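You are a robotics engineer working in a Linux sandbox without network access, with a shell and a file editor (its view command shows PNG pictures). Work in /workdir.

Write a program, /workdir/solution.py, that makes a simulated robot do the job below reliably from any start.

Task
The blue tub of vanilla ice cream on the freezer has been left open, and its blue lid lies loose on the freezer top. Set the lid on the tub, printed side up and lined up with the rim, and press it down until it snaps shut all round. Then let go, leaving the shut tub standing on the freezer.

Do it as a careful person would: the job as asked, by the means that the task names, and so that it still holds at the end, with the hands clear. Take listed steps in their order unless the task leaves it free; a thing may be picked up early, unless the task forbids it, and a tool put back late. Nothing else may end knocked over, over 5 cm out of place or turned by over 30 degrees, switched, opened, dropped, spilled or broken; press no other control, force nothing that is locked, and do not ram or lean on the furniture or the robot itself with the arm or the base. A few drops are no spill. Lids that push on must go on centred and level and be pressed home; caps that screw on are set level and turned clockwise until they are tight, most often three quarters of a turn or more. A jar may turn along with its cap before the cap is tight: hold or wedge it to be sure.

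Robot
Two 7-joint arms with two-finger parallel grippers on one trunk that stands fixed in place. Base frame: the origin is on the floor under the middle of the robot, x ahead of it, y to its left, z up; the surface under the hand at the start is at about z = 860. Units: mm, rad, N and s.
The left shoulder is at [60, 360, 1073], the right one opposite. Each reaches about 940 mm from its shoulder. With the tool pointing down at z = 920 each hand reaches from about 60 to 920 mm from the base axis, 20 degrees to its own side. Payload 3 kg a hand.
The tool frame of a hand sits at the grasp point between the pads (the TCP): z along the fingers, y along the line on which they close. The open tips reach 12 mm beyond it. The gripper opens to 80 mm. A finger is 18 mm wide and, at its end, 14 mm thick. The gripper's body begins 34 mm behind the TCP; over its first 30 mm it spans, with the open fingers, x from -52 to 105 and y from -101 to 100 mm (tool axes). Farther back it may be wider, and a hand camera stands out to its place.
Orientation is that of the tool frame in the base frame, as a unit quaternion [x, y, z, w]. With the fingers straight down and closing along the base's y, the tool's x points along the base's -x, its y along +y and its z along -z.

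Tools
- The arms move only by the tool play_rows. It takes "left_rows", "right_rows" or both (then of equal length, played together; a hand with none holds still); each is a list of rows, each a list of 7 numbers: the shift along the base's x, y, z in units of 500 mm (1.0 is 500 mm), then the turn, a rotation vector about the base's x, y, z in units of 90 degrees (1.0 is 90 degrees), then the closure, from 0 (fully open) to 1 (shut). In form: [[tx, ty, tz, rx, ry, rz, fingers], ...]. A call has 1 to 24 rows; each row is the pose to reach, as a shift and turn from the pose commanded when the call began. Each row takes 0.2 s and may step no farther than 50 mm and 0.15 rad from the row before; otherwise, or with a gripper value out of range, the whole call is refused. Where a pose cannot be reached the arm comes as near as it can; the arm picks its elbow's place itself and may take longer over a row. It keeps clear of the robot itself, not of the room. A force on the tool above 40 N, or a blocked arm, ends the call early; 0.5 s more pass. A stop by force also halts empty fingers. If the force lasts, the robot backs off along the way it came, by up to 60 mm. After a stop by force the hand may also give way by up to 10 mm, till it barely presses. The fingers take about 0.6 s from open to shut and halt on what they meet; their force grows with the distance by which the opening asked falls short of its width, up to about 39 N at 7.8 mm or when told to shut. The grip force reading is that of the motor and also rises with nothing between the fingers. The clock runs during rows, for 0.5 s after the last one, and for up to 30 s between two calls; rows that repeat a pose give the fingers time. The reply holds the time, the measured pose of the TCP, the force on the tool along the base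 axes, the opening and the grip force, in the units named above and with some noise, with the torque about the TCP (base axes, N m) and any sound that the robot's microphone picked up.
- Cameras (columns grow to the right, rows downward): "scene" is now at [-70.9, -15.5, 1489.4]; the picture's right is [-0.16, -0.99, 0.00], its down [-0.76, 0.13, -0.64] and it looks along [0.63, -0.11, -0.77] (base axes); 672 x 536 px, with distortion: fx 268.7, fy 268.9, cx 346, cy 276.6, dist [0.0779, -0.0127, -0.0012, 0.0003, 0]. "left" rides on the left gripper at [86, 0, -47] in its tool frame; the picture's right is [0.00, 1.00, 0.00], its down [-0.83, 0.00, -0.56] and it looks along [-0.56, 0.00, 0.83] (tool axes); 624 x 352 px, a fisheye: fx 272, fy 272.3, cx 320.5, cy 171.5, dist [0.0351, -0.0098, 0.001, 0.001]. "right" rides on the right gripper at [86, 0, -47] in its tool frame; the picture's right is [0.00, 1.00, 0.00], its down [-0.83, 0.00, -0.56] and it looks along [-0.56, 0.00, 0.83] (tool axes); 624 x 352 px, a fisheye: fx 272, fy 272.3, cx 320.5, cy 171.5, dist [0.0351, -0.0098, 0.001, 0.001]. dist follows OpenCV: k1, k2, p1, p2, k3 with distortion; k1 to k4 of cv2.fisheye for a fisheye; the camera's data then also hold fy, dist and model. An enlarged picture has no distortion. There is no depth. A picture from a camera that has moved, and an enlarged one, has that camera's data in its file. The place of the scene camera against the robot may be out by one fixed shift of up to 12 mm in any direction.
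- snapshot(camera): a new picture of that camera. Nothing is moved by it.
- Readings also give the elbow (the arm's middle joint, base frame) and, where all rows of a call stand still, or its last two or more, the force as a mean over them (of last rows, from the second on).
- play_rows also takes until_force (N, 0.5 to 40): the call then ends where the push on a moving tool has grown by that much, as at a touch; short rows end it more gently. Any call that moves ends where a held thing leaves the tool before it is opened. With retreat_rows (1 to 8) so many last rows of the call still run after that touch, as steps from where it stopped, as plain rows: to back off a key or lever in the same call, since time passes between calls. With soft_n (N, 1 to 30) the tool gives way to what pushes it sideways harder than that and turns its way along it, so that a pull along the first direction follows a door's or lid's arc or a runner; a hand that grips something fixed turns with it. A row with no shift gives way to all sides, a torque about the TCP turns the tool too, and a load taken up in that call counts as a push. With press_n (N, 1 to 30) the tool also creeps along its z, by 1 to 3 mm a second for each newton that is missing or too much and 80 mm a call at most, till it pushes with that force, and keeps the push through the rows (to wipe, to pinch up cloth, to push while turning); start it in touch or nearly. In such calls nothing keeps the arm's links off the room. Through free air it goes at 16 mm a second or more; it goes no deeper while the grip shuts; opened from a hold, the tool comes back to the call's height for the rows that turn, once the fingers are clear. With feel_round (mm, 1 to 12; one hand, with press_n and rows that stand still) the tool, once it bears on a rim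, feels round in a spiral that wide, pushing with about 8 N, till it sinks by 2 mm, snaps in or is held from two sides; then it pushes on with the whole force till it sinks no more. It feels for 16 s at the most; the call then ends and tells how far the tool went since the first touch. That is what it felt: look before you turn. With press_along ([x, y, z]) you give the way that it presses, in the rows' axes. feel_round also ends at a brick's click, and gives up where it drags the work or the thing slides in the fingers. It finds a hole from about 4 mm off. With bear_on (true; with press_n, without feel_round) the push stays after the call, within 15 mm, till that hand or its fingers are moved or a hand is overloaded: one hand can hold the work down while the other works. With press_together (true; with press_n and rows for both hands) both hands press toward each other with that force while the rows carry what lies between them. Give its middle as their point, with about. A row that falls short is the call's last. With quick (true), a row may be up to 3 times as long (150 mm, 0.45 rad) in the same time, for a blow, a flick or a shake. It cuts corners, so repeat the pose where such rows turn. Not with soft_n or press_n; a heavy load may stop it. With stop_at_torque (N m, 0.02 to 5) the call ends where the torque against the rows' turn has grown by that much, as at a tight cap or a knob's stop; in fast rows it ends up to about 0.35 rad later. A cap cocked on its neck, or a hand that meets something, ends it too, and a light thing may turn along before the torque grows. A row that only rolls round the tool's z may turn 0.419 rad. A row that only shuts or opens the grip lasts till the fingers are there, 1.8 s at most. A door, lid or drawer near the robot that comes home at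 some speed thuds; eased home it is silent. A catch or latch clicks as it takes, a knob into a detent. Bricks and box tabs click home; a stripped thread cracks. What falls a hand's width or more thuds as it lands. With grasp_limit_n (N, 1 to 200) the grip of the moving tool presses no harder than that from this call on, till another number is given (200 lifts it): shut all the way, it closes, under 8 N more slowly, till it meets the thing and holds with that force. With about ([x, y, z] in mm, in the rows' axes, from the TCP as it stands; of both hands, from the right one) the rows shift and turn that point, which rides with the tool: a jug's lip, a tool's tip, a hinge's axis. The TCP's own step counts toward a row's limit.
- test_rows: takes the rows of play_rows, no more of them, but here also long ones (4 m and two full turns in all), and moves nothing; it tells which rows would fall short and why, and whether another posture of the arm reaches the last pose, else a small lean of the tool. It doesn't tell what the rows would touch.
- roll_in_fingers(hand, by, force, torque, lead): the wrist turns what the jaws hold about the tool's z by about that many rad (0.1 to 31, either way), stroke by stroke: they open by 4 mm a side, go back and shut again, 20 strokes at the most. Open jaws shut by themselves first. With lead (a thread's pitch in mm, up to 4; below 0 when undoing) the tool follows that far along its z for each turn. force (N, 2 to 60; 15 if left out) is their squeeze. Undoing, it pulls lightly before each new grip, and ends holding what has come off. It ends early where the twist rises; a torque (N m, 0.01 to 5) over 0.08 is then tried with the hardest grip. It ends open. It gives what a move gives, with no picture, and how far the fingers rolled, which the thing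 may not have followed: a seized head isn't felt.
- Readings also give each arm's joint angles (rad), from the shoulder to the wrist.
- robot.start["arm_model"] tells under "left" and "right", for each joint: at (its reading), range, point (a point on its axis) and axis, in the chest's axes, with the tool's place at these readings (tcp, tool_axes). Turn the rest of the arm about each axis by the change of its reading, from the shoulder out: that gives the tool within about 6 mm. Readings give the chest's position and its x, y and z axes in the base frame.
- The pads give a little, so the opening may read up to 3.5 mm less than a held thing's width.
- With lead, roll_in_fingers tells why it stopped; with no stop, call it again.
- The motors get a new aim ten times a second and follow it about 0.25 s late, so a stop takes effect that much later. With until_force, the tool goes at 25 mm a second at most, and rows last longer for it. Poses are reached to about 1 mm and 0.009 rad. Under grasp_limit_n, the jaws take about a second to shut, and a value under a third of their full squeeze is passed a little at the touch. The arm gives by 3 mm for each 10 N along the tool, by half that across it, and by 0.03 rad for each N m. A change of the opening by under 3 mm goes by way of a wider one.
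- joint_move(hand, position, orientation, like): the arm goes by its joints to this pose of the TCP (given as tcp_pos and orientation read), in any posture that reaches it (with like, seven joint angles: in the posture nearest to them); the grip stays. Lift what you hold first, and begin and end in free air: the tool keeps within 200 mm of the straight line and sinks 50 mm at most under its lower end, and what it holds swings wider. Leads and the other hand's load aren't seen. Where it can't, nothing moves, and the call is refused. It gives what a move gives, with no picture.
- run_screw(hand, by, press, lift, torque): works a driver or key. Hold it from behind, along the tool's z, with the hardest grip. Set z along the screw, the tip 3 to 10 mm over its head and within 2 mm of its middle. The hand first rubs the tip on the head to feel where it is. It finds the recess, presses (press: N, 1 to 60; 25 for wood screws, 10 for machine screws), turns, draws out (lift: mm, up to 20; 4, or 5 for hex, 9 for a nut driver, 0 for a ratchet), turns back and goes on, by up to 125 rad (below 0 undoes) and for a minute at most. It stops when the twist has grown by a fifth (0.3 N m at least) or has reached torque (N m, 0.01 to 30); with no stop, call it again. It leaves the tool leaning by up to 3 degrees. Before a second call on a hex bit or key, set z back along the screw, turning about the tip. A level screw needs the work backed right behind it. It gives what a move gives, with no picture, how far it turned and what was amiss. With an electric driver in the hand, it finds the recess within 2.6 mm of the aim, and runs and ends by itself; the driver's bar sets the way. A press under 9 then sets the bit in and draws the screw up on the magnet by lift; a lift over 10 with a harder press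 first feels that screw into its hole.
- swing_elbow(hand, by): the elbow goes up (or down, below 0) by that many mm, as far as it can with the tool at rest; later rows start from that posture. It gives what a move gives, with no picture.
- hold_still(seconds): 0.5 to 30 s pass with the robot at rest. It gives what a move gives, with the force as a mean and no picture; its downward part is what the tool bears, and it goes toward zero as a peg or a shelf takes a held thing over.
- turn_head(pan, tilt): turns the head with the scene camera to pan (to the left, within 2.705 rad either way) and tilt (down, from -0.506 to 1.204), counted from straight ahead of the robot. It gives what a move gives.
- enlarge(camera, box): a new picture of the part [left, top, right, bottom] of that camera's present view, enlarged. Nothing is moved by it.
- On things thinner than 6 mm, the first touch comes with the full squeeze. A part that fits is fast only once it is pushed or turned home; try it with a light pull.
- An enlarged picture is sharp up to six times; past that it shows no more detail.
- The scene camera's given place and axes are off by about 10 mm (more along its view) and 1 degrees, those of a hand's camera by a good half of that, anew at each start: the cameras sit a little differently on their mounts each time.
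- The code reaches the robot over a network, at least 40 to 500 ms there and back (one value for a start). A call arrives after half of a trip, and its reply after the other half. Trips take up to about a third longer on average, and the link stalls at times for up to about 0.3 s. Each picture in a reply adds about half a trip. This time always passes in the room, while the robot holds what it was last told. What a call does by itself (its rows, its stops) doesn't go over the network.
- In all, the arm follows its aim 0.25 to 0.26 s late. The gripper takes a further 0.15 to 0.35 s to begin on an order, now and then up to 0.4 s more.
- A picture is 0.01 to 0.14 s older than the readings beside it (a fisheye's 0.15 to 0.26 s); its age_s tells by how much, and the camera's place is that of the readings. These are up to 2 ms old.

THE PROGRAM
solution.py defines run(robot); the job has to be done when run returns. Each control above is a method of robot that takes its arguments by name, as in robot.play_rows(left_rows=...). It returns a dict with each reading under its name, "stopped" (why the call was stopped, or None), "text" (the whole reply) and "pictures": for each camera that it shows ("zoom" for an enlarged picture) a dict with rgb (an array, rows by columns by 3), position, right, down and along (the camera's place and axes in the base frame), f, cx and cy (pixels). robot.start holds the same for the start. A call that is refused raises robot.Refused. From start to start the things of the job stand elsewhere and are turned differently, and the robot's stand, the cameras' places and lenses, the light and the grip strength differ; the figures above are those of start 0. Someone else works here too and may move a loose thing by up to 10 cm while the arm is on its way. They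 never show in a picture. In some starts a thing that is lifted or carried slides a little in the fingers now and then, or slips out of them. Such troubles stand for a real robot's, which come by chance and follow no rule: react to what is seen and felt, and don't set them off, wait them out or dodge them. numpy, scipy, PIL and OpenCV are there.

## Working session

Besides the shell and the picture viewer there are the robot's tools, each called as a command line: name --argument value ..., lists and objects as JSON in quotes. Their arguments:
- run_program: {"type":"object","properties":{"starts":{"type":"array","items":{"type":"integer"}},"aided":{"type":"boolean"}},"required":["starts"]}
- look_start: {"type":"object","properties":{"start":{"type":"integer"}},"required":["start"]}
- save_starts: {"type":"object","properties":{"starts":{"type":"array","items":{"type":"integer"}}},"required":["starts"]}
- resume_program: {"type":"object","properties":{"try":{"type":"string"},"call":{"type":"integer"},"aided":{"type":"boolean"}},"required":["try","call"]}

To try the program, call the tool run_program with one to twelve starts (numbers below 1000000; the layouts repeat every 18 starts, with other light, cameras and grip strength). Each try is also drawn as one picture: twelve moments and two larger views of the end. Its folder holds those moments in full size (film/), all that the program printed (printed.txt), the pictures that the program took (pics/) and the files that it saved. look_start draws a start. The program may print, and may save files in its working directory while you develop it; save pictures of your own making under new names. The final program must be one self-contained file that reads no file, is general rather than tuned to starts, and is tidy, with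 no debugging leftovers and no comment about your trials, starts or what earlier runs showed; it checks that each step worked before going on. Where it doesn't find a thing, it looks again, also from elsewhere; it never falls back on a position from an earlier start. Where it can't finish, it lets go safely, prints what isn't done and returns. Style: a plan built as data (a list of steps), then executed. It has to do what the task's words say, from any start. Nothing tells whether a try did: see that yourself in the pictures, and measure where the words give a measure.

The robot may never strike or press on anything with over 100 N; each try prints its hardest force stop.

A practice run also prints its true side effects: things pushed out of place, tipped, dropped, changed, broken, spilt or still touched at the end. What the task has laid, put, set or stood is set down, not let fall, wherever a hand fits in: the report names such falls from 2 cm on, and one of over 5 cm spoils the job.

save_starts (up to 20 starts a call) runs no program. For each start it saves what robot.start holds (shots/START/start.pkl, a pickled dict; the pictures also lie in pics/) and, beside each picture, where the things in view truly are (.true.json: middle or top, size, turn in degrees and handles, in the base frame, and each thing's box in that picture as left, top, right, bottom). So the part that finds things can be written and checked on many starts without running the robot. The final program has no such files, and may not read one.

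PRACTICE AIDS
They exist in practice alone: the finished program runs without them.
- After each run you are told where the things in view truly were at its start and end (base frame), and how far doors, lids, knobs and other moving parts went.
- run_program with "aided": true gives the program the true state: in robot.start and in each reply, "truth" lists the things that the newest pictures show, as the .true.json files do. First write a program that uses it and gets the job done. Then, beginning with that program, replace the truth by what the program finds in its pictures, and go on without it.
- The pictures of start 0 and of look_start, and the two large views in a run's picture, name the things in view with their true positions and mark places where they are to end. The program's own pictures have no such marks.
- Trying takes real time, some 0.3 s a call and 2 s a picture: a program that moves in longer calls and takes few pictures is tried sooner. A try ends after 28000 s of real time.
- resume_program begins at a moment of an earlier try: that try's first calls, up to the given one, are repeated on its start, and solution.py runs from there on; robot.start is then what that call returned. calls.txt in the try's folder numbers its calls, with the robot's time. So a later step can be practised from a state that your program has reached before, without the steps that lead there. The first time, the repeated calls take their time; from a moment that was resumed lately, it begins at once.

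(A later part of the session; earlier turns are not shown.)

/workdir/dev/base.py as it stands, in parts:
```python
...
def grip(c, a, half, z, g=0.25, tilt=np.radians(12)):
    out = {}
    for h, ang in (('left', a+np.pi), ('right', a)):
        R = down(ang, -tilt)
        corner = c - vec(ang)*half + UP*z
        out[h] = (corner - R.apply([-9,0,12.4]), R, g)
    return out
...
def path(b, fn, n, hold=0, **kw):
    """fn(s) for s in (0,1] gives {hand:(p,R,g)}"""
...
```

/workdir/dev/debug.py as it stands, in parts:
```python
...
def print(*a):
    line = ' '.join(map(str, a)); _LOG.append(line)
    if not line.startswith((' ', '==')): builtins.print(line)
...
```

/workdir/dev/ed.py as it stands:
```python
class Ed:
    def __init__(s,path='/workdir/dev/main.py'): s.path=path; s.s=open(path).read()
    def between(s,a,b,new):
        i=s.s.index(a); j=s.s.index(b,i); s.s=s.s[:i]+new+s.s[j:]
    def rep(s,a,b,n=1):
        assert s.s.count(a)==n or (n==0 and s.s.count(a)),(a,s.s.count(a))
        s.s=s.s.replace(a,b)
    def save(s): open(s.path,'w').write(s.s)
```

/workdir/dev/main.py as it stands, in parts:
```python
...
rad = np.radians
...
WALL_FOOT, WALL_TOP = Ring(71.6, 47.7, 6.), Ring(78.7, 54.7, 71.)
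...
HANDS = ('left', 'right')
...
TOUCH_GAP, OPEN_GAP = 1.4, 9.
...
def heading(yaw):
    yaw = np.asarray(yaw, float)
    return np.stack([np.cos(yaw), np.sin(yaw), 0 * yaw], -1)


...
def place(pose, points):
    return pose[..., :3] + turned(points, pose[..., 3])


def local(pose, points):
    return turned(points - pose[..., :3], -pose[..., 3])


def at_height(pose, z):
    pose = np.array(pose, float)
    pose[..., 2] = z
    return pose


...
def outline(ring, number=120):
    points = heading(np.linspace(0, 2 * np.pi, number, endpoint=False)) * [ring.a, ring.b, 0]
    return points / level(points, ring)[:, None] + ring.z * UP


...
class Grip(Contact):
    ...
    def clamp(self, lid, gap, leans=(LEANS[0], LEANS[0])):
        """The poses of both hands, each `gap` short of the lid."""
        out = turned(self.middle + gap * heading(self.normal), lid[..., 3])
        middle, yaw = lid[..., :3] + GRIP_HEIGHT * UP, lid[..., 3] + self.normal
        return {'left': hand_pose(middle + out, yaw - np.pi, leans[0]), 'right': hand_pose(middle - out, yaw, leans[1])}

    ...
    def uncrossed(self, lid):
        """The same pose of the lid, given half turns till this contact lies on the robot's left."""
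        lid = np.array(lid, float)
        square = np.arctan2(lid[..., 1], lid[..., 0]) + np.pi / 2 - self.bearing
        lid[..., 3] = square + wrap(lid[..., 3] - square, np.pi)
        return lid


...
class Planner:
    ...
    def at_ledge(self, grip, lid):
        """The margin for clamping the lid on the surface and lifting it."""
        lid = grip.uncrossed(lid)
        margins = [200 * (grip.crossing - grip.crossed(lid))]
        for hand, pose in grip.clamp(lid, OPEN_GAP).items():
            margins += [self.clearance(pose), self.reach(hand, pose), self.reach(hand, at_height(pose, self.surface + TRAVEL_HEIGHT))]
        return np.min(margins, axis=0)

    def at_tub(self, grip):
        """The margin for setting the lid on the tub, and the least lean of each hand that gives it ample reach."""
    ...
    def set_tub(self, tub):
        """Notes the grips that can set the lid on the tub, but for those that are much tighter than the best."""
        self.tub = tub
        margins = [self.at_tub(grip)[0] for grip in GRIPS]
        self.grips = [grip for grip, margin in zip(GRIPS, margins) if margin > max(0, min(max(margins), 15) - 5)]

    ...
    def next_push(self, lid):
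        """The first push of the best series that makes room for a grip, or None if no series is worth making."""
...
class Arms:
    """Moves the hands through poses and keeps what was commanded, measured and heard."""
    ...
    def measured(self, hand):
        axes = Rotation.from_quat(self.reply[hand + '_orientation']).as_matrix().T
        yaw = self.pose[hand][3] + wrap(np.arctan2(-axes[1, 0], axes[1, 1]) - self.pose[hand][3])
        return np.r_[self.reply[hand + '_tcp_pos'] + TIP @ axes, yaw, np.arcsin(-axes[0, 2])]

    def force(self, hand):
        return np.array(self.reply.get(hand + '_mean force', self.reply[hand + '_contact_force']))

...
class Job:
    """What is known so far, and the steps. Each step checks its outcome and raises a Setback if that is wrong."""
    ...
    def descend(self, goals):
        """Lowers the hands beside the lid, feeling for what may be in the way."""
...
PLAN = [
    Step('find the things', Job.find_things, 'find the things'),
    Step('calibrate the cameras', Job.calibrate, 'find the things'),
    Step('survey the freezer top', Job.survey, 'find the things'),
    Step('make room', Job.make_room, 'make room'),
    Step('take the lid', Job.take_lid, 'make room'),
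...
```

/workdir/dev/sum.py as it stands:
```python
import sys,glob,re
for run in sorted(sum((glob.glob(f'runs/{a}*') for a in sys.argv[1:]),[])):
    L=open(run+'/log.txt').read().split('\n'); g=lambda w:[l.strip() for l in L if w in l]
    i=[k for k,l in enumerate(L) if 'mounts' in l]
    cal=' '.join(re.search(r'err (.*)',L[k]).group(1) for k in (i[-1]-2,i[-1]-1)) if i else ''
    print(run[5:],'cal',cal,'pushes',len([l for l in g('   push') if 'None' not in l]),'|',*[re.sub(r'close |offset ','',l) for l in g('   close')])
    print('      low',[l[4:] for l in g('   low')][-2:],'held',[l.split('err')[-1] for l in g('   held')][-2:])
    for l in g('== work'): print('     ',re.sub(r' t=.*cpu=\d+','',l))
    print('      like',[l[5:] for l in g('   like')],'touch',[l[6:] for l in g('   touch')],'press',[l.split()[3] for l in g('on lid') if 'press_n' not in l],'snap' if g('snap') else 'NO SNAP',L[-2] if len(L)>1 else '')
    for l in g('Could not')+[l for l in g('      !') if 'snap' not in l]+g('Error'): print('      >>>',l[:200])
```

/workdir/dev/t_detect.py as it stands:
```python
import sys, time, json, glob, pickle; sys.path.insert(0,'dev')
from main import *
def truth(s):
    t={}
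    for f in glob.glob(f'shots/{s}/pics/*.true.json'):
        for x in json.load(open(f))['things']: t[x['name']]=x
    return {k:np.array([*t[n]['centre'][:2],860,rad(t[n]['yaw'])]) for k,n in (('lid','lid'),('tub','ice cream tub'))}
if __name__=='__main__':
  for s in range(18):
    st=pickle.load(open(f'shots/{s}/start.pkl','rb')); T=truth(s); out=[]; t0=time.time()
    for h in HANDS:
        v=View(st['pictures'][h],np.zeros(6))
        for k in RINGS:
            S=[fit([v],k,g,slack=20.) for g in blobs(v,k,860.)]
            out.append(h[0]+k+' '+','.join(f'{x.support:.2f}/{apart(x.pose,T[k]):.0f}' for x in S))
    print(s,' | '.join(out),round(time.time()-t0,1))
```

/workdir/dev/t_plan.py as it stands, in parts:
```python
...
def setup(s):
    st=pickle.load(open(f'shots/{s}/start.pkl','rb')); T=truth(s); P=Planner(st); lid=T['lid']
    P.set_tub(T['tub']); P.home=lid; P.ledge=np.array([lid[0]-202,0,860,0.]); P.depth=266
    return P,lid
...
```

run_program --starts '[23,41,19,26,45,35]' --aided true

```text
start 23: the program ran to its end; ended at 299 s after 158 calls; force stops 0; side effects: none; picture: runs/031_start23/film.png
truly, at the start (base frame, mm): ice cream tub middle [648.0, 167.0, 905.0], turned 9.0 degrees; lid middle [700.0, -150.0, 865.0], turned -90.0 degrees
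truly, at the end (base frame, mm): ice cream tub middle [632.0, 90.0, 905.0], turned 8.0 degrees; lid middle [632.0, 90.0, 949.0], turned 8.0 degrees
truly, parts that move: left chest thermostat dial turns from 0 (shut) to 180 (open) degrees: 90 at the start, 90 to 90 on the way, 90 at the end; left freezer lid turns from 0 (shut) to 56 (open) degrees: -0 at the start, -0 to -0 on the way, -0 at the end; left carton flap turns from 0 (shut) to 190 (open) degrees: 234.1 at the start, 234.1 to 234.1 on the way, 234.1 at the end
Could not set the lid on the rim: the tub is no longer under the lid
The tub is shut.

start 41: the program ran to its end; ended at 240 s after 135 calls; force stops 0; side effects: none; picture: runs/031_start41/film.png
truly, at the start (base frame, mm): ice cream tub middle [648.0, 167.0, 905.0], turned 9.0 degrees; lid middle [700.0, -150.0, 865.0], turned -90.0 degrees
truly, at the end (base frame, mm): ice cream tub middle [649.0, 167.0, 905.0], turned 9.0 degrees; lid middle [649.0, 168.0, 949.0], turned 8.0 degrees
truly, parts that move: left chest thermostat dial turns from 0 (shut) to 180 (open) degrees: 90 at the start, 90 to 90 on the way, 90 at the end; left freezer lid turns from 0 (shut) to 56 (open) degrees: -0 at the start, -0 to -0 on the way, -0 at the end; left carton flap turns from 0 (shut) to 190 (open) degrees: 234.1 at the start, 234.1 to 234.1 on the way, 234.1 at the end
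The tub is shut.

start 19: the program ran to its end; ended at 367 s after 187 calls; force stops 0; side effects: none; picture: runs/031_start19/film.png
truly, at the start (base frame, mm): ice cream tub middle [674.0, 21.0, 905.0], turned 12.0 degrees; lid middle [700.0, -150.0, 865.0], turned -90.0 degrees
truly, at the end (base frame, mm): ice cream tub middle [687.0, 117.0, 905.0], turned 13.0 degrees; lid middle [687.0, 117.0, 949.0], turned -166.0 degrees
truly, parts that move: left chest thermostat dial turns from 0 (shut) to 180 (open) degrees: 90 at the start, 90 to 90 on the way, 90 at the end; left freezer lid turns from 0 (shut) to 56 (open) degrees: -0 at the start, -0 to -0 on the way, -0 at the end; left carton flap turns from 0 (shut) to 190 (open) degrees: 234.1 at the start, 234.1 to 234.1 on the way, 234.1 at the end; front carton flap turns from 0 (shut) to 190 (open) degrees: 255.9 at the start, 255.9 to 255.9 on the way, 255.9 at the end
Could not set the lid on the rim: the tub is no longer under the lid
The tub is shut.

start 26: the program ran to its end; ended at 280 s after 157 calls; force stops 0; side effects: none; picture: runs/031_start26/film.png
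truly, at the start (base frame, mm): ice cream tub middle [667.0, 48.0, 905.0], turned -6.0 degrees; lid middle [700.0, -150.0, 865.0], turned -90.0 degrees
truly, at the end (base frame, mm): ice cream tub middle [668.0, 48.0, 905.0], turned -6.0 degrees; lid middle [668.0, 47.0, 949.0], turned -5.0 degrees
truly, parts that move: left chest thermostat dial turns from 0 (shut) to 180 (open) degrees: 90 at the start, 90 to 90 on the way, 90 at the end; left freezer lid turns from 0 (shut) to 56 (open) degrees: -0 at the start, -0 to -0 on the way, -0 at the end; left carton flap turns from 0 (shut) to 190 (open) degrees: 234.1 at the start, 234.1 to 234.1 on the way, 234.1 at the end; front carton flap turns from 0 (shut) to 190 (open) degrees: 255.9 at the start, 255.9 to 255.9 on the way, 255.9 at the end
The tub is shut.

start 45: the program ran to its end; ended at 303 s after 154 calls; force stops 0; side effects: none; picture: runs/031_start45/film.png
truly, at the start (base frame, mm): ice cream tub middle [742.0, 73.0, 905.0], turned -55.0 degrees; lid middle [750.0, -150.0, 865.0], turned -90.0 degrees
truly, at the end (base frame, mm): ice cream tub middle [741.0, 74.0, 905.0], turned -55.0 degrees; lid middle [741.0, 74.0, 949.0], turned -56.0 degrees
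truly, parts that move: left chest thermostat dial turns from 0 (shut) to 180 (open) degrees: 90 at the start, 90 to 90 on the way, 90 at the end; left freezer lid turns from 0 (shut) to 56 (open) degrees: -0 at the start, -0 to -0 on the way, -0 at the end; left carton flap turns from 0 (shut) to 190 (open) degrees: 234.1 at the start, 234.1 to 234.1 on the way, 234.1 at the end
The tub is shut.

start 35: the program ran to its end; ended at 255 s after 136 calls; force stops 0; side effects: none; picture: runs/031_start35/film.png
truly, at the start (base frame, mm): ice cream tub middle [695.0, 101.0, 905.0], turned 142.0 degrees; lid middle [750.0, -150.0, 865.0], turned -90.0 degrees
truly, at the end (base frame, mm): ice cream tub middle [694.0, 101.0, 905.0], turned 142.0 degrees; lid middle [694.0, 101.0, 949.0], turned -40.0 degrees
truly, parts that move: left chest thermostat dial turns from 0 (shut) to 180 (open) degrees: 90 at the start, 90 to 90 on the way, 90 at the end; left freezer lid turns from 0 (shut) to 56 (open) degrees: -0 at the start, -0 to -0 on the way, -0 at the end; left carton flap turns from 0 (shut) to 190 (open) degrees: 234.1 at the start, 234.1 to 234.1 on the way, 234.1 at the end
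The tub is shut.
```

```bash
cd /workdir && python3 dev/sum.py 031
```

```text
031_start19 cal [0.0, 0.6, -1.0, -0.1] [0.1, 0.3, -1.0, -0.2] pushes 5 | True grip 45 F 11.6 slack 1.01 [-0.0, 0.0, -7.11, -2.5] dz 0.2
      low ['[4.9]', '[-0.1, 1.6]'] held [' [-0.2, 0.2, -0.4, -0.8]', ' [-0.4, -0.4, 0.0, -1.7]']
      == work the lid into its seat lid-tub [0. 0.] yaw 1 z [945.0, 954.0] tilt 0 tub [685.0, 117.0] 14.0
      like ['0.02', '0.9', '0.95', '0.84', '0.95'] touch ['94.09'] press ['15N', '12N', '16N', '15N', '15N', '14N', '14N'] snap The tub is shut.
      >>> Could not set the lid on the rim: the tub is no longer under the lid
031_start23 cal [0.5, -0.7, -0.5, -0.2] [0.6, -1.0, -0.5, -0.6] pushes 2 | True grip 90 F 11.0 slack 1.08 [-0.24, 0.0, -5.3, -0.0] dz 2.1
      low ['[3.6]', '[3.0, 2.4]'] held [' [0.4, 0.2, 1.1, -0.4]', ' [0.1, 0.3, -0.1, 0.1]']
      == work the lid into its seat lid-tub [0. 0.] yaw -1 z [945.0, 954.0] tilt 0 tub [631.0, 91.0] 9.0
      like ['0.35', '0.97', '0.87', '1.0', '0.99'] touch ['94.06'] press ['14N', '14N', '15N', '15N', '15N', '15N', '15N'] snap The tub is shut.
      >>> Could not set the lid on the rim: the tub is no longer under the lid
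031_start26 cal [-0.8, 0.3, -0.7, -0.2] [-0.6, 0.3, -0.7, 0.2] pushes 4 | True grip 90 F 11.4 slack 1.22 [-0.17, 0.0, -5.67, -0.0] dz 1.3
      low ['[4.2]', '[2.4, 1.6]'] held [' [-1.7, 0.4, -0.1, -0.3]', ' [-2.2, 0.1, -0.2, -0.2]']
      == work the lid into its seat lid-tub [0. 0.] yaw 1 z [945.0, 954.0] tilt 0 tub [668.0, 48.0] -6.0
      like ['0.98', '0.91', '0.99', '0.96'] touch ['94.11'] press ['14N', '15N', '14N', '13N', '13N', '14N', '17N'] snap The tub is shut.
031_start35 cal [-0.7, 0.1, -0.3, -0.2] [-0.5, 0.1, -0.3, -0.5] pushes 2 | True grip -45 F 11.0 slack 1.2 [0.0, 0.0, -5.83, 2.5] dz -0.3
      low ['[4.7]', '[2.6, 2.7]'] held [' [-0.2, -0.7, 0.9, 0.4]', ' [-0.1, -0.4, 1.4, 0.4]']
      == work the lid into its seat lid-tub [0. 0.] yaw -1 z [945.0, 954.0] tilt 0 tub [694.0, 102.0] 141.0
      like ['0.97', '0.98', '0.97', '0.92'] touch ['93.91'] press ['13N', '15N', '12N', '11N', '10N', '13N', '13N'] snap The tub is shut.
031_start41 cal [0.5, 0.4, -0.5, -0.1] [0.8, 0.4, -0.5, -0.6] pushes 2 | True grip 90 F 11.7 slack 1.2 [0.4, -0.0, -6.1, -0.0] dz 1.6
      low ['[4.2]', '[2.5, 2.4]'] held [' [0.2, -0.2, 0.2, -0.4]', ' [-0.4, 0.2, -0.8, -0.5]']
      == work the lid into its seat lid-tub [0.2 1. ] yaw -1 z [945.0, 954.0] tilt 0 tub [648.0, 167.0] 9.0
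      like ['0.98', '0.87', '1.0', '0.97'] touch ['93.94'] press ['15N', '14N', '15N', '16N', '16N', '14N', '13N'] snap The tub is shut.
031_start45 cal [0.4, 0.3, -0.3, -0.1] [0.6, 0.2, -0.3, 0.5] pushes 4 | True grip -45 F 12.8 slack 1.29 [0.0, 0.0, -6.25, 2.5] dz -1.4
      low ['[4.2]', '[3.1, 0.6]'] held [' [0.2, -0.0, 0.7, 0.3]', ' [0.5, 0.4, 0.2, 0.4]']
      == work the lid into its seat lid-tub [0. 0.] yaw -1 z [945.0, 954.0] tilt 0 tub [741.0, 74.0] -55.0
      like ['0.98', '0.95', '0.99', '0.98'] touch ['97.86'] press ['12N', '12N', '13N', '12N', '10N', '12N', '11N'] snap The tub is shut.
```

```bash
cd /workdir && cat > /tmp/e1.py <<'EOF'
import sys; sys.path.insert(0,'dev')
from ed import Ed
e=Ed()
e.rep("            self.descend(self.grip.clamp(lid, OPEN_GAP, leans))\n","            self.descend(self.grip.clamp(at_height(lid, lid[2] + 2), OPEN_GAP, leans))\n")
e.save()
EOF
python3 /tmp/e1.py; cat > dev/t_moved.py <<'EOF'
import sys; sys.path.insert(0,'dev')
from t_plan import *
rng=np.random.default_rng(0); tot=np.zeros(3)
for s in range(18):
    P,lid=setup(s); tub=P.tub.copy(); l=lid
    for n in range(9):
        p=P.next_push(l)
        if p is None: break
        l=p.lid
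    g=max(P.grips,key=lambda g:P.at_ledge(g,l)); c=np.zeros(3); bad=[]
    while c.sum()<200:
        d=rng.uniform(55,100)*heading(rng.uniform(0,6.28)); t=tub+np.r_[d,rng.normal()*rad(3)]
        foot=local(P.ledge,place(t,outline(WALL_FOOT,16)))[:,0]
        if foot.min()<0 or foot.max()>P.depth+10: continue
        P.set_tub(t); k=0 if P.at_tub(g)[0]>=0 else 1 if P.grips else 2; c[k]+=1
        if k==2: bad.append(t[:2].round())
    tot+=c; print(s,tub[:2],round(tub[0]-P.ledge[0]),round(np.degrees(tub[3])),'grip',round(np.degrees(g.normal)),c/2,bad[:3])
print(tot/tot.sum()*100)
EOF
python3 dev/t_moved.py
```

```text
0 [694.  72.] 196 -94 grip 0 [100.   0.   0.] []
1 [674.  21.] 176 12 grip 45 [94.5  5.5  0. ] []
2 [597.  94.] 149 63 grip 0 [100.   0.   0.] []
3 [692. 168.] 194 68 grip 0 [100.   0.   0.] []
4 [623. 139.] 175 45 grip 0 [97.  3.  0.] []
5 [648. 167.] 150 9 grip 90 [100.   0.   0.] []
6 [667.  57.] 119 118 grip 0 [57.5 42.5  0. ] []
7 [651. 215.] 153 -143 grip 45 [100.   0.   0.] []
8 [667.  48.] 169 -6 grip 90 [100.   0.   0.] []
9 [742.  73.] 194 -55 grip -45 [100.   0.   0.] []
10 [633.  76.] 185 -66 grip 0 [100.   0.   0.] []
11 [680. 148.] 182 -153 grip 45 [100.   0.   0.] []
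12 [743.  51.] 195 50 grip 45 [100.   0.   0.] []
13 [667.  81.] 169 -33 grip -45 [99.5  0.5  0. ] []
14 [709. 144.] 211 107 grip 0 [91.5  8.5  0. ] []
15 [668.  73.] 170 -31 grip -45 [100.   0.   0.] []
16 [699. 179.] 201 111 grip -45 [100.   0.   0.] []
17 [695. 101.] 147 142 grip -45 [88.5  5.5  6. ] [array([742., 182.]), array([752., 129.]), array([743., 156.])]
[96.02777778  3.63888889  0.33333333]
```

```bash
cd /workdir && cat > dev/exp_regrasp.py <<'EOF'

_bring = Job.bring_lid
def _bring2(job):
    print('== bring (grip spoilt)'); _bring(job)
    if not hasattr(job, 'err'):
        job.err = 1
        for lean in job.grip.leans:
            job.planner.failed += job.grip.clamp(job.grip.uncrossed(job.things['tub']), OPEN_GAP, (lean, lean)).items()
        job.planner.set_tub(job.things['tub'])
PLAN[5] = PLAN[5]._replace(action=_bring2)
EOF
cat dev/main.py dev/debug.py dev/exp_regrasp.py > solution.py
```

```text
(no output)
```

run_program --starts '[42,50,38,49]' --aided true

```text
start 42: the program ran to its end; ended at 343 s after 181 calls; force stops 0; side effects: none; picture: runs/032_start42/film.png
truly, at the start (base frame, mm): ice cream tub middle [667.0, 57.0, 905.0], turned 118.0 degrees
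truly, at the end (base frame, mm): ice cream tub middle [670.0, -43.0, 905.0], turned 117.0 degrees; lid middle [670.0, -43.0, 949.0], turned -64.0 degrees
truly, parts that move: left chest thermostat dial turns from 0 (shut) to 180 (open) degrees: 90 at the start, 90 to 90 on the way, 90 at the end; left freezer lid turns from 0 (shut) to 56 (open) degrees: -0 at the start, -0 to -0 on the way, -0 at the end; left carton flap turns from 0 (shut) to 190 (open) degrees: 234.1 at the start, 234.1 to 234.1 on the way, 234.1 at the end; front carton flap turns from 0 (shut) to 190 (open) degrees: 255.9 at the start, 255.9 to 255.9 on the way, 255.9 at the end
Could not set the lid on the rim: the tub now stands out of reach of this grip
Could not set the lid on the rim: the tub is no longer under the lid
The tub is shut.

start 50: the program ran to its end; ended at 224 s after 135 calls; force stops 0; side effects: none; picture: runs/032_start50/film.png
truly, at the start (base frame, mm): ice cream tub middle [709.0, 144.0, 905.0], turned 107.0 degrees; lid middle [700.0, -200.0, 865.0], turned -90.0 degrees
truly, at the end (base frame, mm): ice cream tub middle [675.0, 218.0, 905.0], turned 106.0 degrees
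truly, parts that move: left chest thermostat dial turns from 0 (shut) to 180 (open) degrees: 90 at the start, 90 to 90 on the way, 90 at the end; left freezer lid turns from 0 (shut) to 56 (open) degrees: -0 at the start, -0 to -0 on the way, -0 at the end; left carton flap turns from 0 (shut) to 190 (open) degrees: 234.1 at the start, 234.1 to 234.1 on the way, 234.1 at the end; front carton flap turns from 0 (shut) to 190 (open) degrees: 255.9 at the start, 255.9 to 255.9 on the way, 255.9 at the end
Could not set the lid on the rim: the tub now stands out of reach of this grip
Could not bring the lid over the tub: the lid has left the fingers
Could not make room: the hands have no room beside the lid
Could not make room: the hands have no room beside the lid
Could not make room: the hands have no room beside the lid
Could not make room: the hands have no room beside the lid
Could not make room: the hands have no room beside the lid
Could not make room: the hands have no room beside the lid
Could not make room: the hands have no room beside the lid
Could not make room: the hands have no room beside the lid
Could not make room: the hands have no room beside the lid
Could not make room: the hands have no room beside the lid
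Not done: make room, take the lid, bring the lid over the tub, set the lid on the rim, work the lid into its seat, press the lid shut, see that the tub stands shut

start 38: the program ran to its end; ended at 288 s after 163 calls; force stops 0; side effects: none; picture: runs/032_start38/film.png
truly, at the start (base frame, mm): ice cream tub middle [597.0, 94.0, 905.0], turned 63.0 degrees; lid middle [650.0, -200.0, 865.0], turned -90.0 degrees
truly, at the end (base frame, mm): ice cream tub middle [574.0, 6.0, 905.0], turned 63.0 degrees; lid middle [574.0, 6.0, 949.0], turned -116.0 degrees
truly, parts that move: left chest thermostat dial turns from 0 (shut) to 180 (open) degrees: 90 at the start, 90 to 90 on the way, 90 at the end; left freezer lid turns from 0 (shut) to 56 (open) degrees: -0 at the start, -0 to -0 on the way, -0 at the end; left carton flap turns from 0 (shut) to 190 (open) degrees: 234.1 at the start, 234.1 to 234.1 on the way, 234.1 at the end; front carton flap turns from 0 (shut) to 190 (open) degrees: 255.9 at the start, 255.9 to 255.9 on the way, 255.9 at the end
Could not set the lid on the rim: the tub now stands out of reach of this grip
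The tub is shut.

start 49: the program ran to its end; ended at 256 s after 151 calls; force stops 0; side effects: none; picture: runs/032_start49/film.png
truly, at the start (base frame, mm): ice cream tub middle [667.0, 81.0, 905.0], turned -33.0 degrees; lid middle [700.0, -150.0, 865.0], turned -90.0 degrees
truly, at the end (base frame, mm): ice cream tub middle [669.0, 80.0, 905.0], turned -33.0 degrees; lid middle [668.0, 80.0, 949.0], turned -33.0 degrees
truly, parts that move: left chest thermostat dial turns from 0 (shut) to 180 (open) degrees: 90 at the start, 90 to 90 on the way, 90 at the end; left freezer lid turns from 0 (shut) to 56 (open) degrees: -0 at the start, -0 to -0 on the way, -0 at the end; left carton flap turns from 0 (shut) to 190 (open) degrees: 234.1 at the start, 234.1 to 234.1 on the way, 234.1 at the end; front carton flap turns from 0 (shut) to 190 (open) degrees: 255.9 at the start, 255.9 to 255.9 on the way, 255.9 at the end
Could not set the lid on the rim: the tub now stands out of reach of this grip
The tub is shut.
```

```bash
cd /workdir && python3 dev/sum.py 032
```

```text
032_start38 cal [0.4, -0.5, -0.9, -0.1] [0.7, -0.7, -0.9, 0.3] pushes 1 | True grip 0 F 11.3 slack 0.21 [0.0, 1.09, -6.73, -0.0] dz -0.0 True grip 45 F 10.7 slack 1.2 [-0.0, 0.0, -5.87, -2.5] dz -0.4
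      low ['[3.6, 4.0]', '[3.6, 3.4]'] held [' [0.4, -0.2, -0.9, -0.3]', ' [0.7, -0.4, -0.7, -0.3]']
      == work the lid into its seat lid-tub [-0.9 -0.5] yaw 1 z [945.0, 954.0] tilt 0 tub [573.0, 6.0] 63.0
      like ['0.92', '0.98', '0.82', '0.92'] touch ['93.86'] press ['15N', '17N', '16N', '15N', '14N', '14N', '14N'] snap The tub is shut.
      >>> Could not set the lid on the rim: the tub now stands out of reach of this grip
032_start42 cal [-0.2, 0.6, -0.4, -0.2] [0.1, 0.4, -0.4, -0.4] pushes 2 | True grip 0 F 11.5 slack -0.0 [0.0, 0.44, -8.08, -0.0] dz -2.5 True grip -45 F 11.8 slack 1.33 [0.0, 0.0, -6.98, 2.5] dz -1.0
      low ['[6.0, 2.8]', '[4.2, 4.9]'] held [' [0.6, 0.6, 0.5, -0.3]', ' [0.4, -0.0, -0.5, -0.2]']
      == work the lid into its seat lid-tub [0. 0.] yaw -2 z [945.0, 954.0] tilt 0 tub [669.0, -43.0] 117.0
      like ['0.51', '0.96', '0.99', '0.98', '0.95'] touch ['94.1'] press ['16N', '17N', '18N', '16N', '14N', '13N', '15N'] snap The tub is shut.
      >>> Could not set the lid on the rim: the tub now stands out of reach of this grip
      >>> Could not set the lid on the rim: the tub is no longer under the lid
032_start49 cal [0.6, 0.9, -1.2, -0.2] [0.9, 0.8, -1.2, 0.0] pushes 1 | True grip -45 F 11.2 slack 1.4 [0.0, 0.0, -6.18, 2.5] dz -1.9 True grip 90 F 11.7 slack 1.04 [-0.93, 0.0, -6.27, -0.0] dz 1.3
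      low ['[3.7, 3.5]', '[1.7, 3.8]'] held [' [-1.1, 0.9, -1.5, 0.2]', ' [-1.2, 0.5, -2.5, 0.2]']
      == work the lid into its seat lid-tub [ 0.5 -0.8] yaw 0 z [945.0, 954.0] tilt 0 tub [667.0, 81.0] -33.0
      like ['0.98', '0.87', '0.99', '0.99'] touch ['94.12'] press ['16N', '18N', '16N', '14N', '14N', '16N', '17N'] snap The tub is shut.
      >>> Could not set the lid on the rim: the tub now stands out of reach of this grip
032_start50 cal [0.6, -0.3, -0.4, -0.2] [0.8, -0.7, -0.4, 0.3] pushes 0 | True grip 0 F 10.9 slack 0.3 [0.0, 1.03, -6.65, -0.0] dz -0.4 True grip 0 F 11.9 slack 0.56 [0.0, 0.43, -6.82, -0.0] dz -0.7
      low ['[3.5, 3.4]', '[2.9, 4.0]'] held [' [-0.7, -0.3, 0.2, -0.5]']
      like [] touch [] press [] NO SNAP Not done: make room, take the lid, bring the lid over the tub, set the lid on the rim, work the lid into its seat, press the lid shut, see that the tub stands shut
      >>> Could not set the lid on the rim: the tub now stands out of reach of this grip
      >>> Could not bring the lid over the tub: the lid has left the fingers
      >>> Could not make room: the hands have no room beside the lid
      >>> Could not make room: the hands have no room beside the lid
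      >>> Could not make room: the hands have no room beside the lid
      >>> Could not make room: the hands have no room beside the lid
      >>> Could not make room: the hands have no room beside the lid
      >>> Could not make room: the hands have no room beside the lid
      >>> Could not make room: the hands have no room beside the lid
      >>> Could not make room: the hands have no room beside the lid
      >>> Could not make room: the hands have no room beside the lid
      >>> Could not make room: the hands have no room beside the lid
```

```bash
cd /workdir && grep -v "^== make\|Could not make" runs/032_start50/log.txt | cut -c1-200 | sed -n 8,45p; sed -n 68,100p runs/032_start50/calls.txt | tr '\n' ';'
```

```text
   note tub [709.8, 143.3, -0.4, 107.3]  err [0.8, -0.7, -0.4, 0.3]
   mounts {'left': [-0.8, 0.6, 1.0, 1.1, -1.2, 7.0], 'right': [-0.6, -0.0, 0.6, 1.0, -2.1, -0.9]} 14
== survey the freezer top t=46.5 call=33 cpu=5 
   ledge ([501.2, -28.5, -0.4, 0.0], 264.0)
   note lid [700.5, -200.4, -0.4, 89.7]  err [0.5, -0.4, -0.4, -0.3]
   note tub [710.1, 143.6, -0.4, 107.6]  err [1.1, -0.4, -0.4, 0.6]
   push None
== take the lid t=52.8 call=36 cpu=6 
   low [3.5, 3.4]
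   close True grip 0 F 10.9 slack 0.3 offset [0.0, 1.03, -6.65, -0.0] dz -0.4
== bring (grip spoilt)
   held [711.3, 143.7, 163.2, 107.5]  err [-0.7, -0.3, 0.2, -0.5]
   note tub [709.8, 143.6, -0.4, 106.9]  err [0.8, -0.4, -0.4, -0.1]
== set the lid on the rim t=95.0 call=60 cpu=6 lid-tub [-0.9 -2.9] yaw 1 z [1023.0, 1033.0] tilt 0 tub [709.0, 144.0] 107.0
Could not set the lid on the rim: the tub now stands out of reach of this grip
   note lid [581.4, -320.3, 0.1, 120.1]  err [-0.6, -0.3, 0.1, -0.9]
   note lid [581.8, -318.8, -0.4, 120.1]  err [-0.2, 0.2, -0.4, 0.1]
   note tub [676.3, 217.7, -0.4, 105.9]  err [1.3, -0.3, -0.4, -0.1]
   push None
== take the lid t=135.5 call=78 cpu=7 lid-tub [-490.6  237.4] yaw 14 z [860.0, 869.0] tilt 0 tub [675.0, 218.0] 106.0
   low [2.9, 4.0]
   close True grip 0 F 11.9 slack 0.56 offset [0.0, 0.43, -6.82, -0.0] dz -0.7
== bring (grip spoilt)
Could not bring the lid over the tub: the lid has left the fingers
   note lid [669.2, 66.0, -0.4, -6.5]  err [2.2, 0.0, -0.4, 0.5]
   note tub [676.0, 217.8, -0.4, 105.9]  err [1.0, -0.2, -0.4, -0.1]
   push None
   note lid [667.9, 65.8, -0.4, 173.0]  err [0.9, -0.2, -0.4, -0.0]
   note tub [676.0, 216.8, -0.4, 105.9]  err [1.0, -1.2, -0.4, -0.1]
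   push None
   note lid [668.0, 65.4, -0.4, 173.0]  err [1.0, -0.6, -0.4, 0.0]
   note tub [676.1, 216.6, -0.4, 106.0]  err [1.1, -1.4, -0.4, -0.0]
   push None
   note lid [667.9, 65.6, -0.4, 173.0]  err [0.9, -0.4, -0.4, 0.0]
   note tub [676.1, 216.9, -0.4, 106.1]  err [1.1, -1.1, -0.4, 0.1]
   push None
   note lid [667.9, 65.6, -0.4, 173.0]  err [0.9, -0.4, -0.4, 0.0]
   note tub [676.1, 216.9, -0.4, 106.0]  err [1.1, -1.1, -0.4, 0.0]
68 117.2 s play_rows;69 118.8 s play_rows;70 122.2 s play_rows;71 123.7 s joint_move;72 128.3 s play_rows;73 129.6 s hold_still;74 129.7 s snapshot;75 132.2 s play_rows;76 134.2 s play_rows;77 135.5 s hold_still;78 135.6 s snapshot;79 137.8 s play_rows;80 143.4 s play_rows;81 146.2 s play_rows;82 147.5 s hold_still;83 147.6 s snapshot;84 147.7 s snapshot;85 149.4 s play_rows;86 154.8 s play_rows;87 155.6 s play_rows;88 157.0 s play_rows;89 157.8 s play_rows;90 158.8 s play_rows;91 160.2 s play_rows;92 161.4 s play_rows;93 162.7 s play_rows;94 165.5 s play_rows;95 166.7 s play_rows;96 169.7 s play_rows;97 172.6 s play_rows;98 175.6 s play_rows;99 178.6 s play_rows;100 182.9 s play_rows;
```

View /workdir/runs/032_start50/film.png

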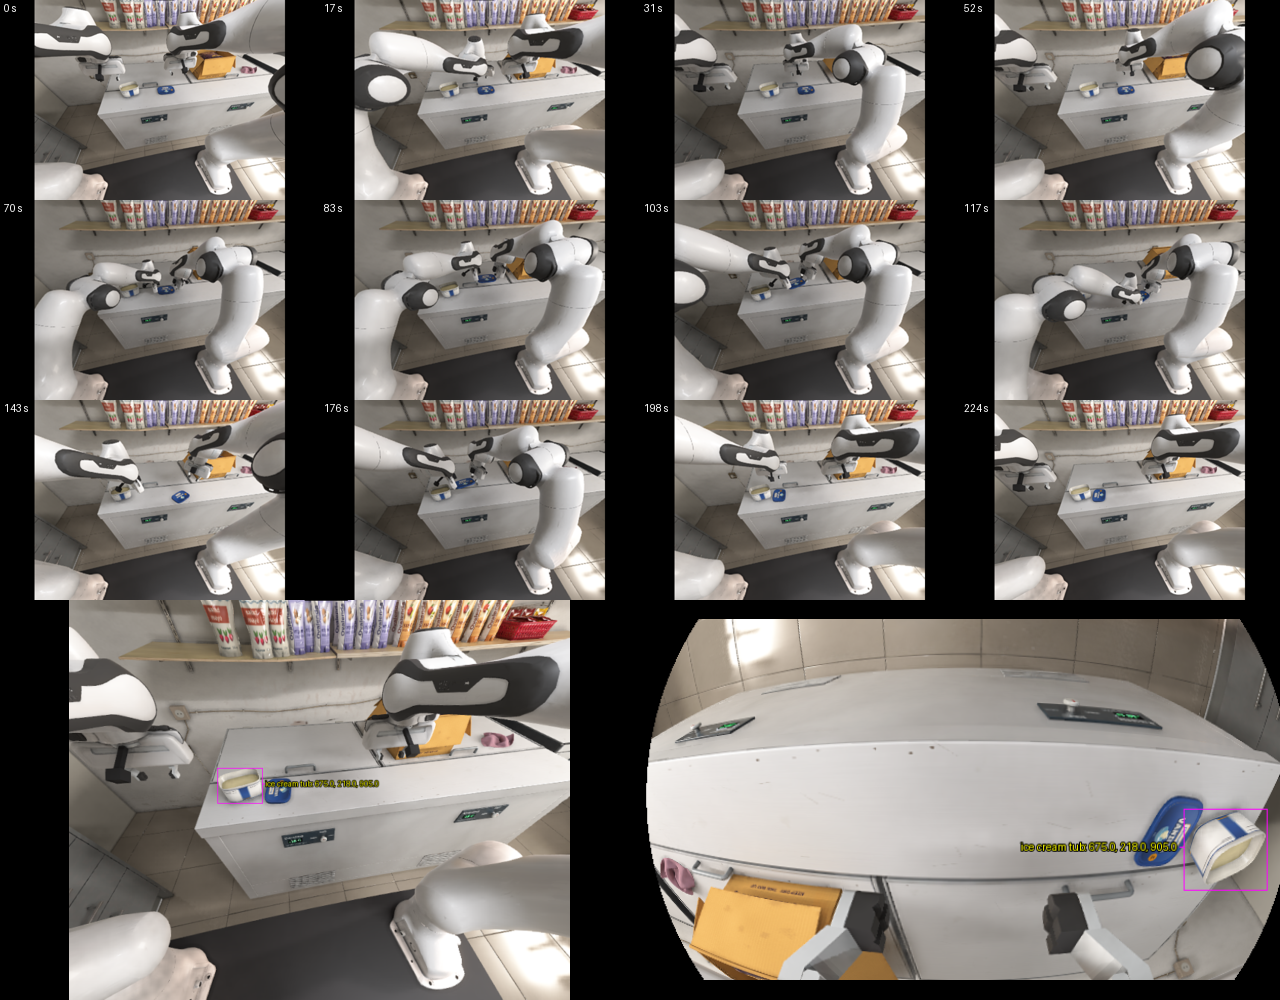

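```bash
cd /workdir && cat > /tmp/show.py <<'EOF'

def run(robot):
    a = Arms(robot)
    r = robot.start
    print(r['time'], r['stopped'], [l for l in r['text'].split('\n') if 'heard' in l or 'left the' in l])
    for h in HANDS: print(h, np.round(a.measured(h) * [1, 1, 1, 57.3, 57.3], 1), a.force(h), r[h + '_torque'], r[h + '_width'], r[h + '_joint angles'])
    print('span', np.linalg.norm((a.measured('left') - a.measured('right'))[:3]) / 2)
    r = robot.snapshot(camera='left'); robot.snapshot(camera='right')
    print([(t['name'], t['centre'], t['yaw'], t['tilt'], t['foot_top_z']) for t in r['truth'] if 'lid' == t['name']])
EOF
cat dev/main.py /tmp/show.py > solution.py
```

```text
(no output)
```

resume_program --try "032_start50" --call 98 --aided true

```text
start 50: the program ran to its end; ended at 176 s after 2 calls; force stops 0; side effects: ice cream tub/cap is still touched; picture: runs/033_start50/film.png
truly, at the start (base frame, mm): ice cream tub middle [709.0, 144.0, 905.0], turned 107.0 degrees; lid middle [700.0, -200.0, 865.0], turned -90.0 degrees
truly, at the end (base frame, mm): ice cream tub middle [675.0, 218.0, 905.0], turned 106.0 degrees; lid middle [637.0, 2.0, 1016.0], turned -69.0 degrees; left chest thermostat dial middle [486.0, -120.0, 668.0], turned to 90.0 degrees (shut 0.0, open 180.0); left freezer lid middle [1064.0, -53.0, 827.0], turned to -0.0 degrees (shut 0.0, open 56.0)
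truly, parts that move: left chest thermostat dial turns from 0 (shut) to 180 (open) degrees: 90 at the start, 90 to 90 on the way, 90 at the end; left freezer lid turns from 0 (shut) to 56 (open) degrees: -0 at the start, -0 to -0 on the way, -0 at the end; left carton flap turns from 0 (shut) to 190 (open) degrees: 234.1 at the start, 234.1 to 234.1 on the way, 234.1 at the end; front carton flap turns from 0 (shut) to 190 (open) degrees: 255.9 at the start, 255.9 to 255.9 on the way, 255.9 at the end
175.6 None []
left [ 608.7   81.9 1020.   -68.8   11.8] [-2.85  7.63  0.34] [0.05, 0.03, -0.26] 59.9 [0.162, 0.148, 0.274, 2.04, 0.138, 0.812, -0.859]
right [ 667.6  -75.  1021.1  112.    23.6] [ 2.92 -7.22 -0.01] [-0.06, -0.02, 0.22] 59.8 [0.436, 0.435, -0.145, 1.6, 0.508, 1.197, -1.859]
span 83.79261895367915
[('lid', [637.0, 2.0, 1016.0], -69.0, 7, [1003.0, 1029.0])]
```

resume_program --try "032_start50" --call 99 --aided true

```text
start 50: the program ran to its end; ended at 179 s after 2 calls; force stops 0; side effects: none; picture: runs/034_start50/film.png
truly, at the start (base frame, mm): ice cream tub middle [709.0, 144.0, 905.0], turned 107.0 degrees; lid middle [700.0, -200.0, 865.0], turned -90.0 degrees
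truly, at the end (base frame, mm): ice cream tub middle [675.0, 218.0, 905.0], turned 106.0 degrees; lid middle [667.0, 66.0, 865.0], turned -7.0 degrees; left freezer lid middle [1064.0, -53.0, 827.0], turned to -0.0 degrees (shut 0.0, open 56.0); left chest thermostat dial middle [486.0, -120.0, 668.0], turned to 90.0 degrees (shut 0.0, open 180.0)
truly, parts that move: left chest thermostat dial turns from 0 (shut) to 180 (open) degrees: 90 at the start, 90 to 90 on the way, 90 at the end; left freezer lid turns from 0 (shut) to 56 (open) degrees: -0 at the start, -0 to -0 on the way, -0 at the end
178.6 None []
left [ 633.6  185.6 1025.9  -71.5   12. ] [-0.03  0.25  0.39] [-0.03, 0.0, -0.02] 59.9 [0.042, 0.115, 0.202, 2.054, 0.201, 0.869, -1.126]
right [ 682.    36.7 1025.4  108.7   27.6] [ 0.1   0.21 -0.02] [0.0, 0.0, -0.02] 59.8 [0.518, 0.604, -0.105, 1.351, 0.581, 1.199, -1.682]
span 78.28255555922294
[('lid', [668.0, 67.0, 867.0], -7.0, 1, [862.0, 873.0])]
```

```bash
cd /workdir && python3 - <<'EOF'
import cv2,glob,numpy as np
f=sorted(glob.glob('runs/033_start50/pics/*.png')); print(f)
ims=[cv2.imread(x) for x in f if 'scene' not in x][-2:]
cv2.imwrite('/tmp/m.png',np.hstack(ims))
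EOF
```

```text
['runs/033_start50/pics/124_left.png', 'runs/033_start50/pics/125_right.png']
```

View /tmp/m.png

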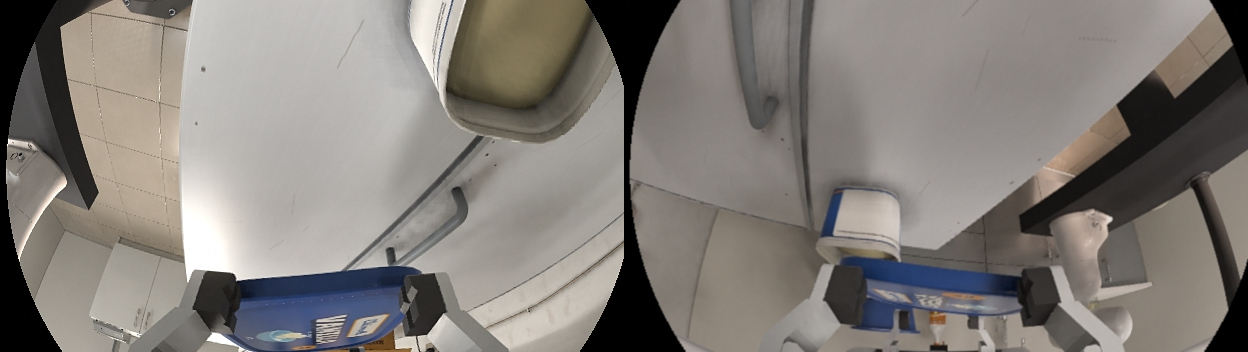

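resume_program --try "032_start50" --call 97 --aided true

```text
start 50: the program ran to its end; ended at 173 s after 2 calls; force stops 0; side effects: ice cream tub/cap is still touched; picture: runs/035_start50/film.png
truly, at the start (base frame, mm): ice cream tub middle [709.0, 144.0, 905.0], turned 107.0 degrees; lid middle [700.0, -200.0, 865.0], turned -90.0 degrees
truly, at the end (base frame, mm): ice cream tub middle [675.0, 218.0, 905.0], turned 106.0 degrees; lid middle [620.0, -104.0, 1012.0], turned -66.0 degrees; left chest thermostat dial middle [486.0, -120.0, 668.0], turned to 90.0 degrees (shut 0.0, open 180.0)
truly, parts that move: left chest thermostat dial turns from 0 (shut) to 180 (open) degrees: 90 at the start, 90 to 90 on the way, 90 at the end; left freezer lid turns from 0 (shut) to 56 (open) degrees: -0 at the start, -0 to -0 on the way, -0 at the end; left carton flap turns from 0 (shut) to 190 (open) degrees: 234.1 at the start, 234.1 to 234.1 on the way, 234.1 at the end; front carton flap turns from 0 (shut) to 190 (open) degrees: 255.9 at the start, 255.9 to 255.9 on the way, 255.9 at the end
172.6 None []
left [ 587.8  -27.2 1015.   -66.1   11.6] [-4.92 10.98  0.38] [0.06, 0.05, -0.37] 59.9 [0.307, 0.26, 0.316, 1.915, 0.033, 0.806, -0.567]
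right [ 656.2 -180.2 1014.2  114.7   19.2] [  4.96 -10.5   -0.11] [-0.09, -0.03, 0.34] 59.8 [0.389, 0.328, -0.229, 1.761, 0.429, 1.187, -2.021]
span 83.76058790444056
[('lid', [620.0, -104.0, 1012.0], -66.0, 3, [1004.0, 1020.0])]
```

resume_program --try "032_start50" --call 95 --aided true

```text
start 50: the program ran to its end; ended at 167 s after 2 calls; force stops 0; side effects: ice cream tub/cap is still touched; picture: runs/036_start50/film.png
truly, at the start (base frame, mm): ice cream tub middle [709.0, 144.0, 905.0], turned 107.0 degrees; lid middle [700.0, -200.0, 865.0], turned -90.0 degrees
truly, at the end (base frame, mm): ice cream tub middle [675.0, 218.0, 905.0], turned 106.0 degrees; lid middle [581.0, -319.0, 1004.0], turned -61.0 degrees; left chest thermostat dial middle [486.0, -120.0, 668.0], turned to 90.0 degrees (shut 0.0, open 180.0); left carton flap middle [974.0, -548.0, 1020.0], turned to 234.1 degrees (shut 0.0, open 190.0); front carton flap middle [803.0, -764.0, 1013.0], turned to 255.9 degrees (shut 0.0, open 190.0)
truly, parts that move: left chest thermostat dial turns from 0 (shut) to 180 (open) degrees: 90 at the start, 90 to 90 on the way, 90 at the end; left freezer lid turns from 0 (shut) to 56 (open) degrees: -0 at the start, -0 to -0 on the way, -0 at the end; left carton flap turns from 0 (shut) to 190 (open) degrees: 234.1 at the start, 234.1 to 234.1 on the way, 234.1 at the end; front carton flap turns from 0 (shut) to 190 (open) degrees: 255.9 at the start, 255.9 to 255.9 on the way, 255.9 at the end
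166.7 None []
left [ 541.6 -244.6 1005.1  -60.7   11.3] [-7.62 12.15  0.37] [0.1, 0.07, -0.45] 60.0 [0.674, 0.641, 0.291, 1.365, -0.173, 0.965, -0.08]
right [ 623.7 -390.6 1005.4  120.5   11.2] [  7.53 -12.02   0.09] [-0.12, -0.07, 0.29] 59.8 [0.218, 0.201, -0.353, 1.948, 0.244, 1.141, -2.353]
span 83.7487017193925
[('lid', [581.0, -319.0, 1004.0], -61.0, 0, [999.0, 1009.0])]
```

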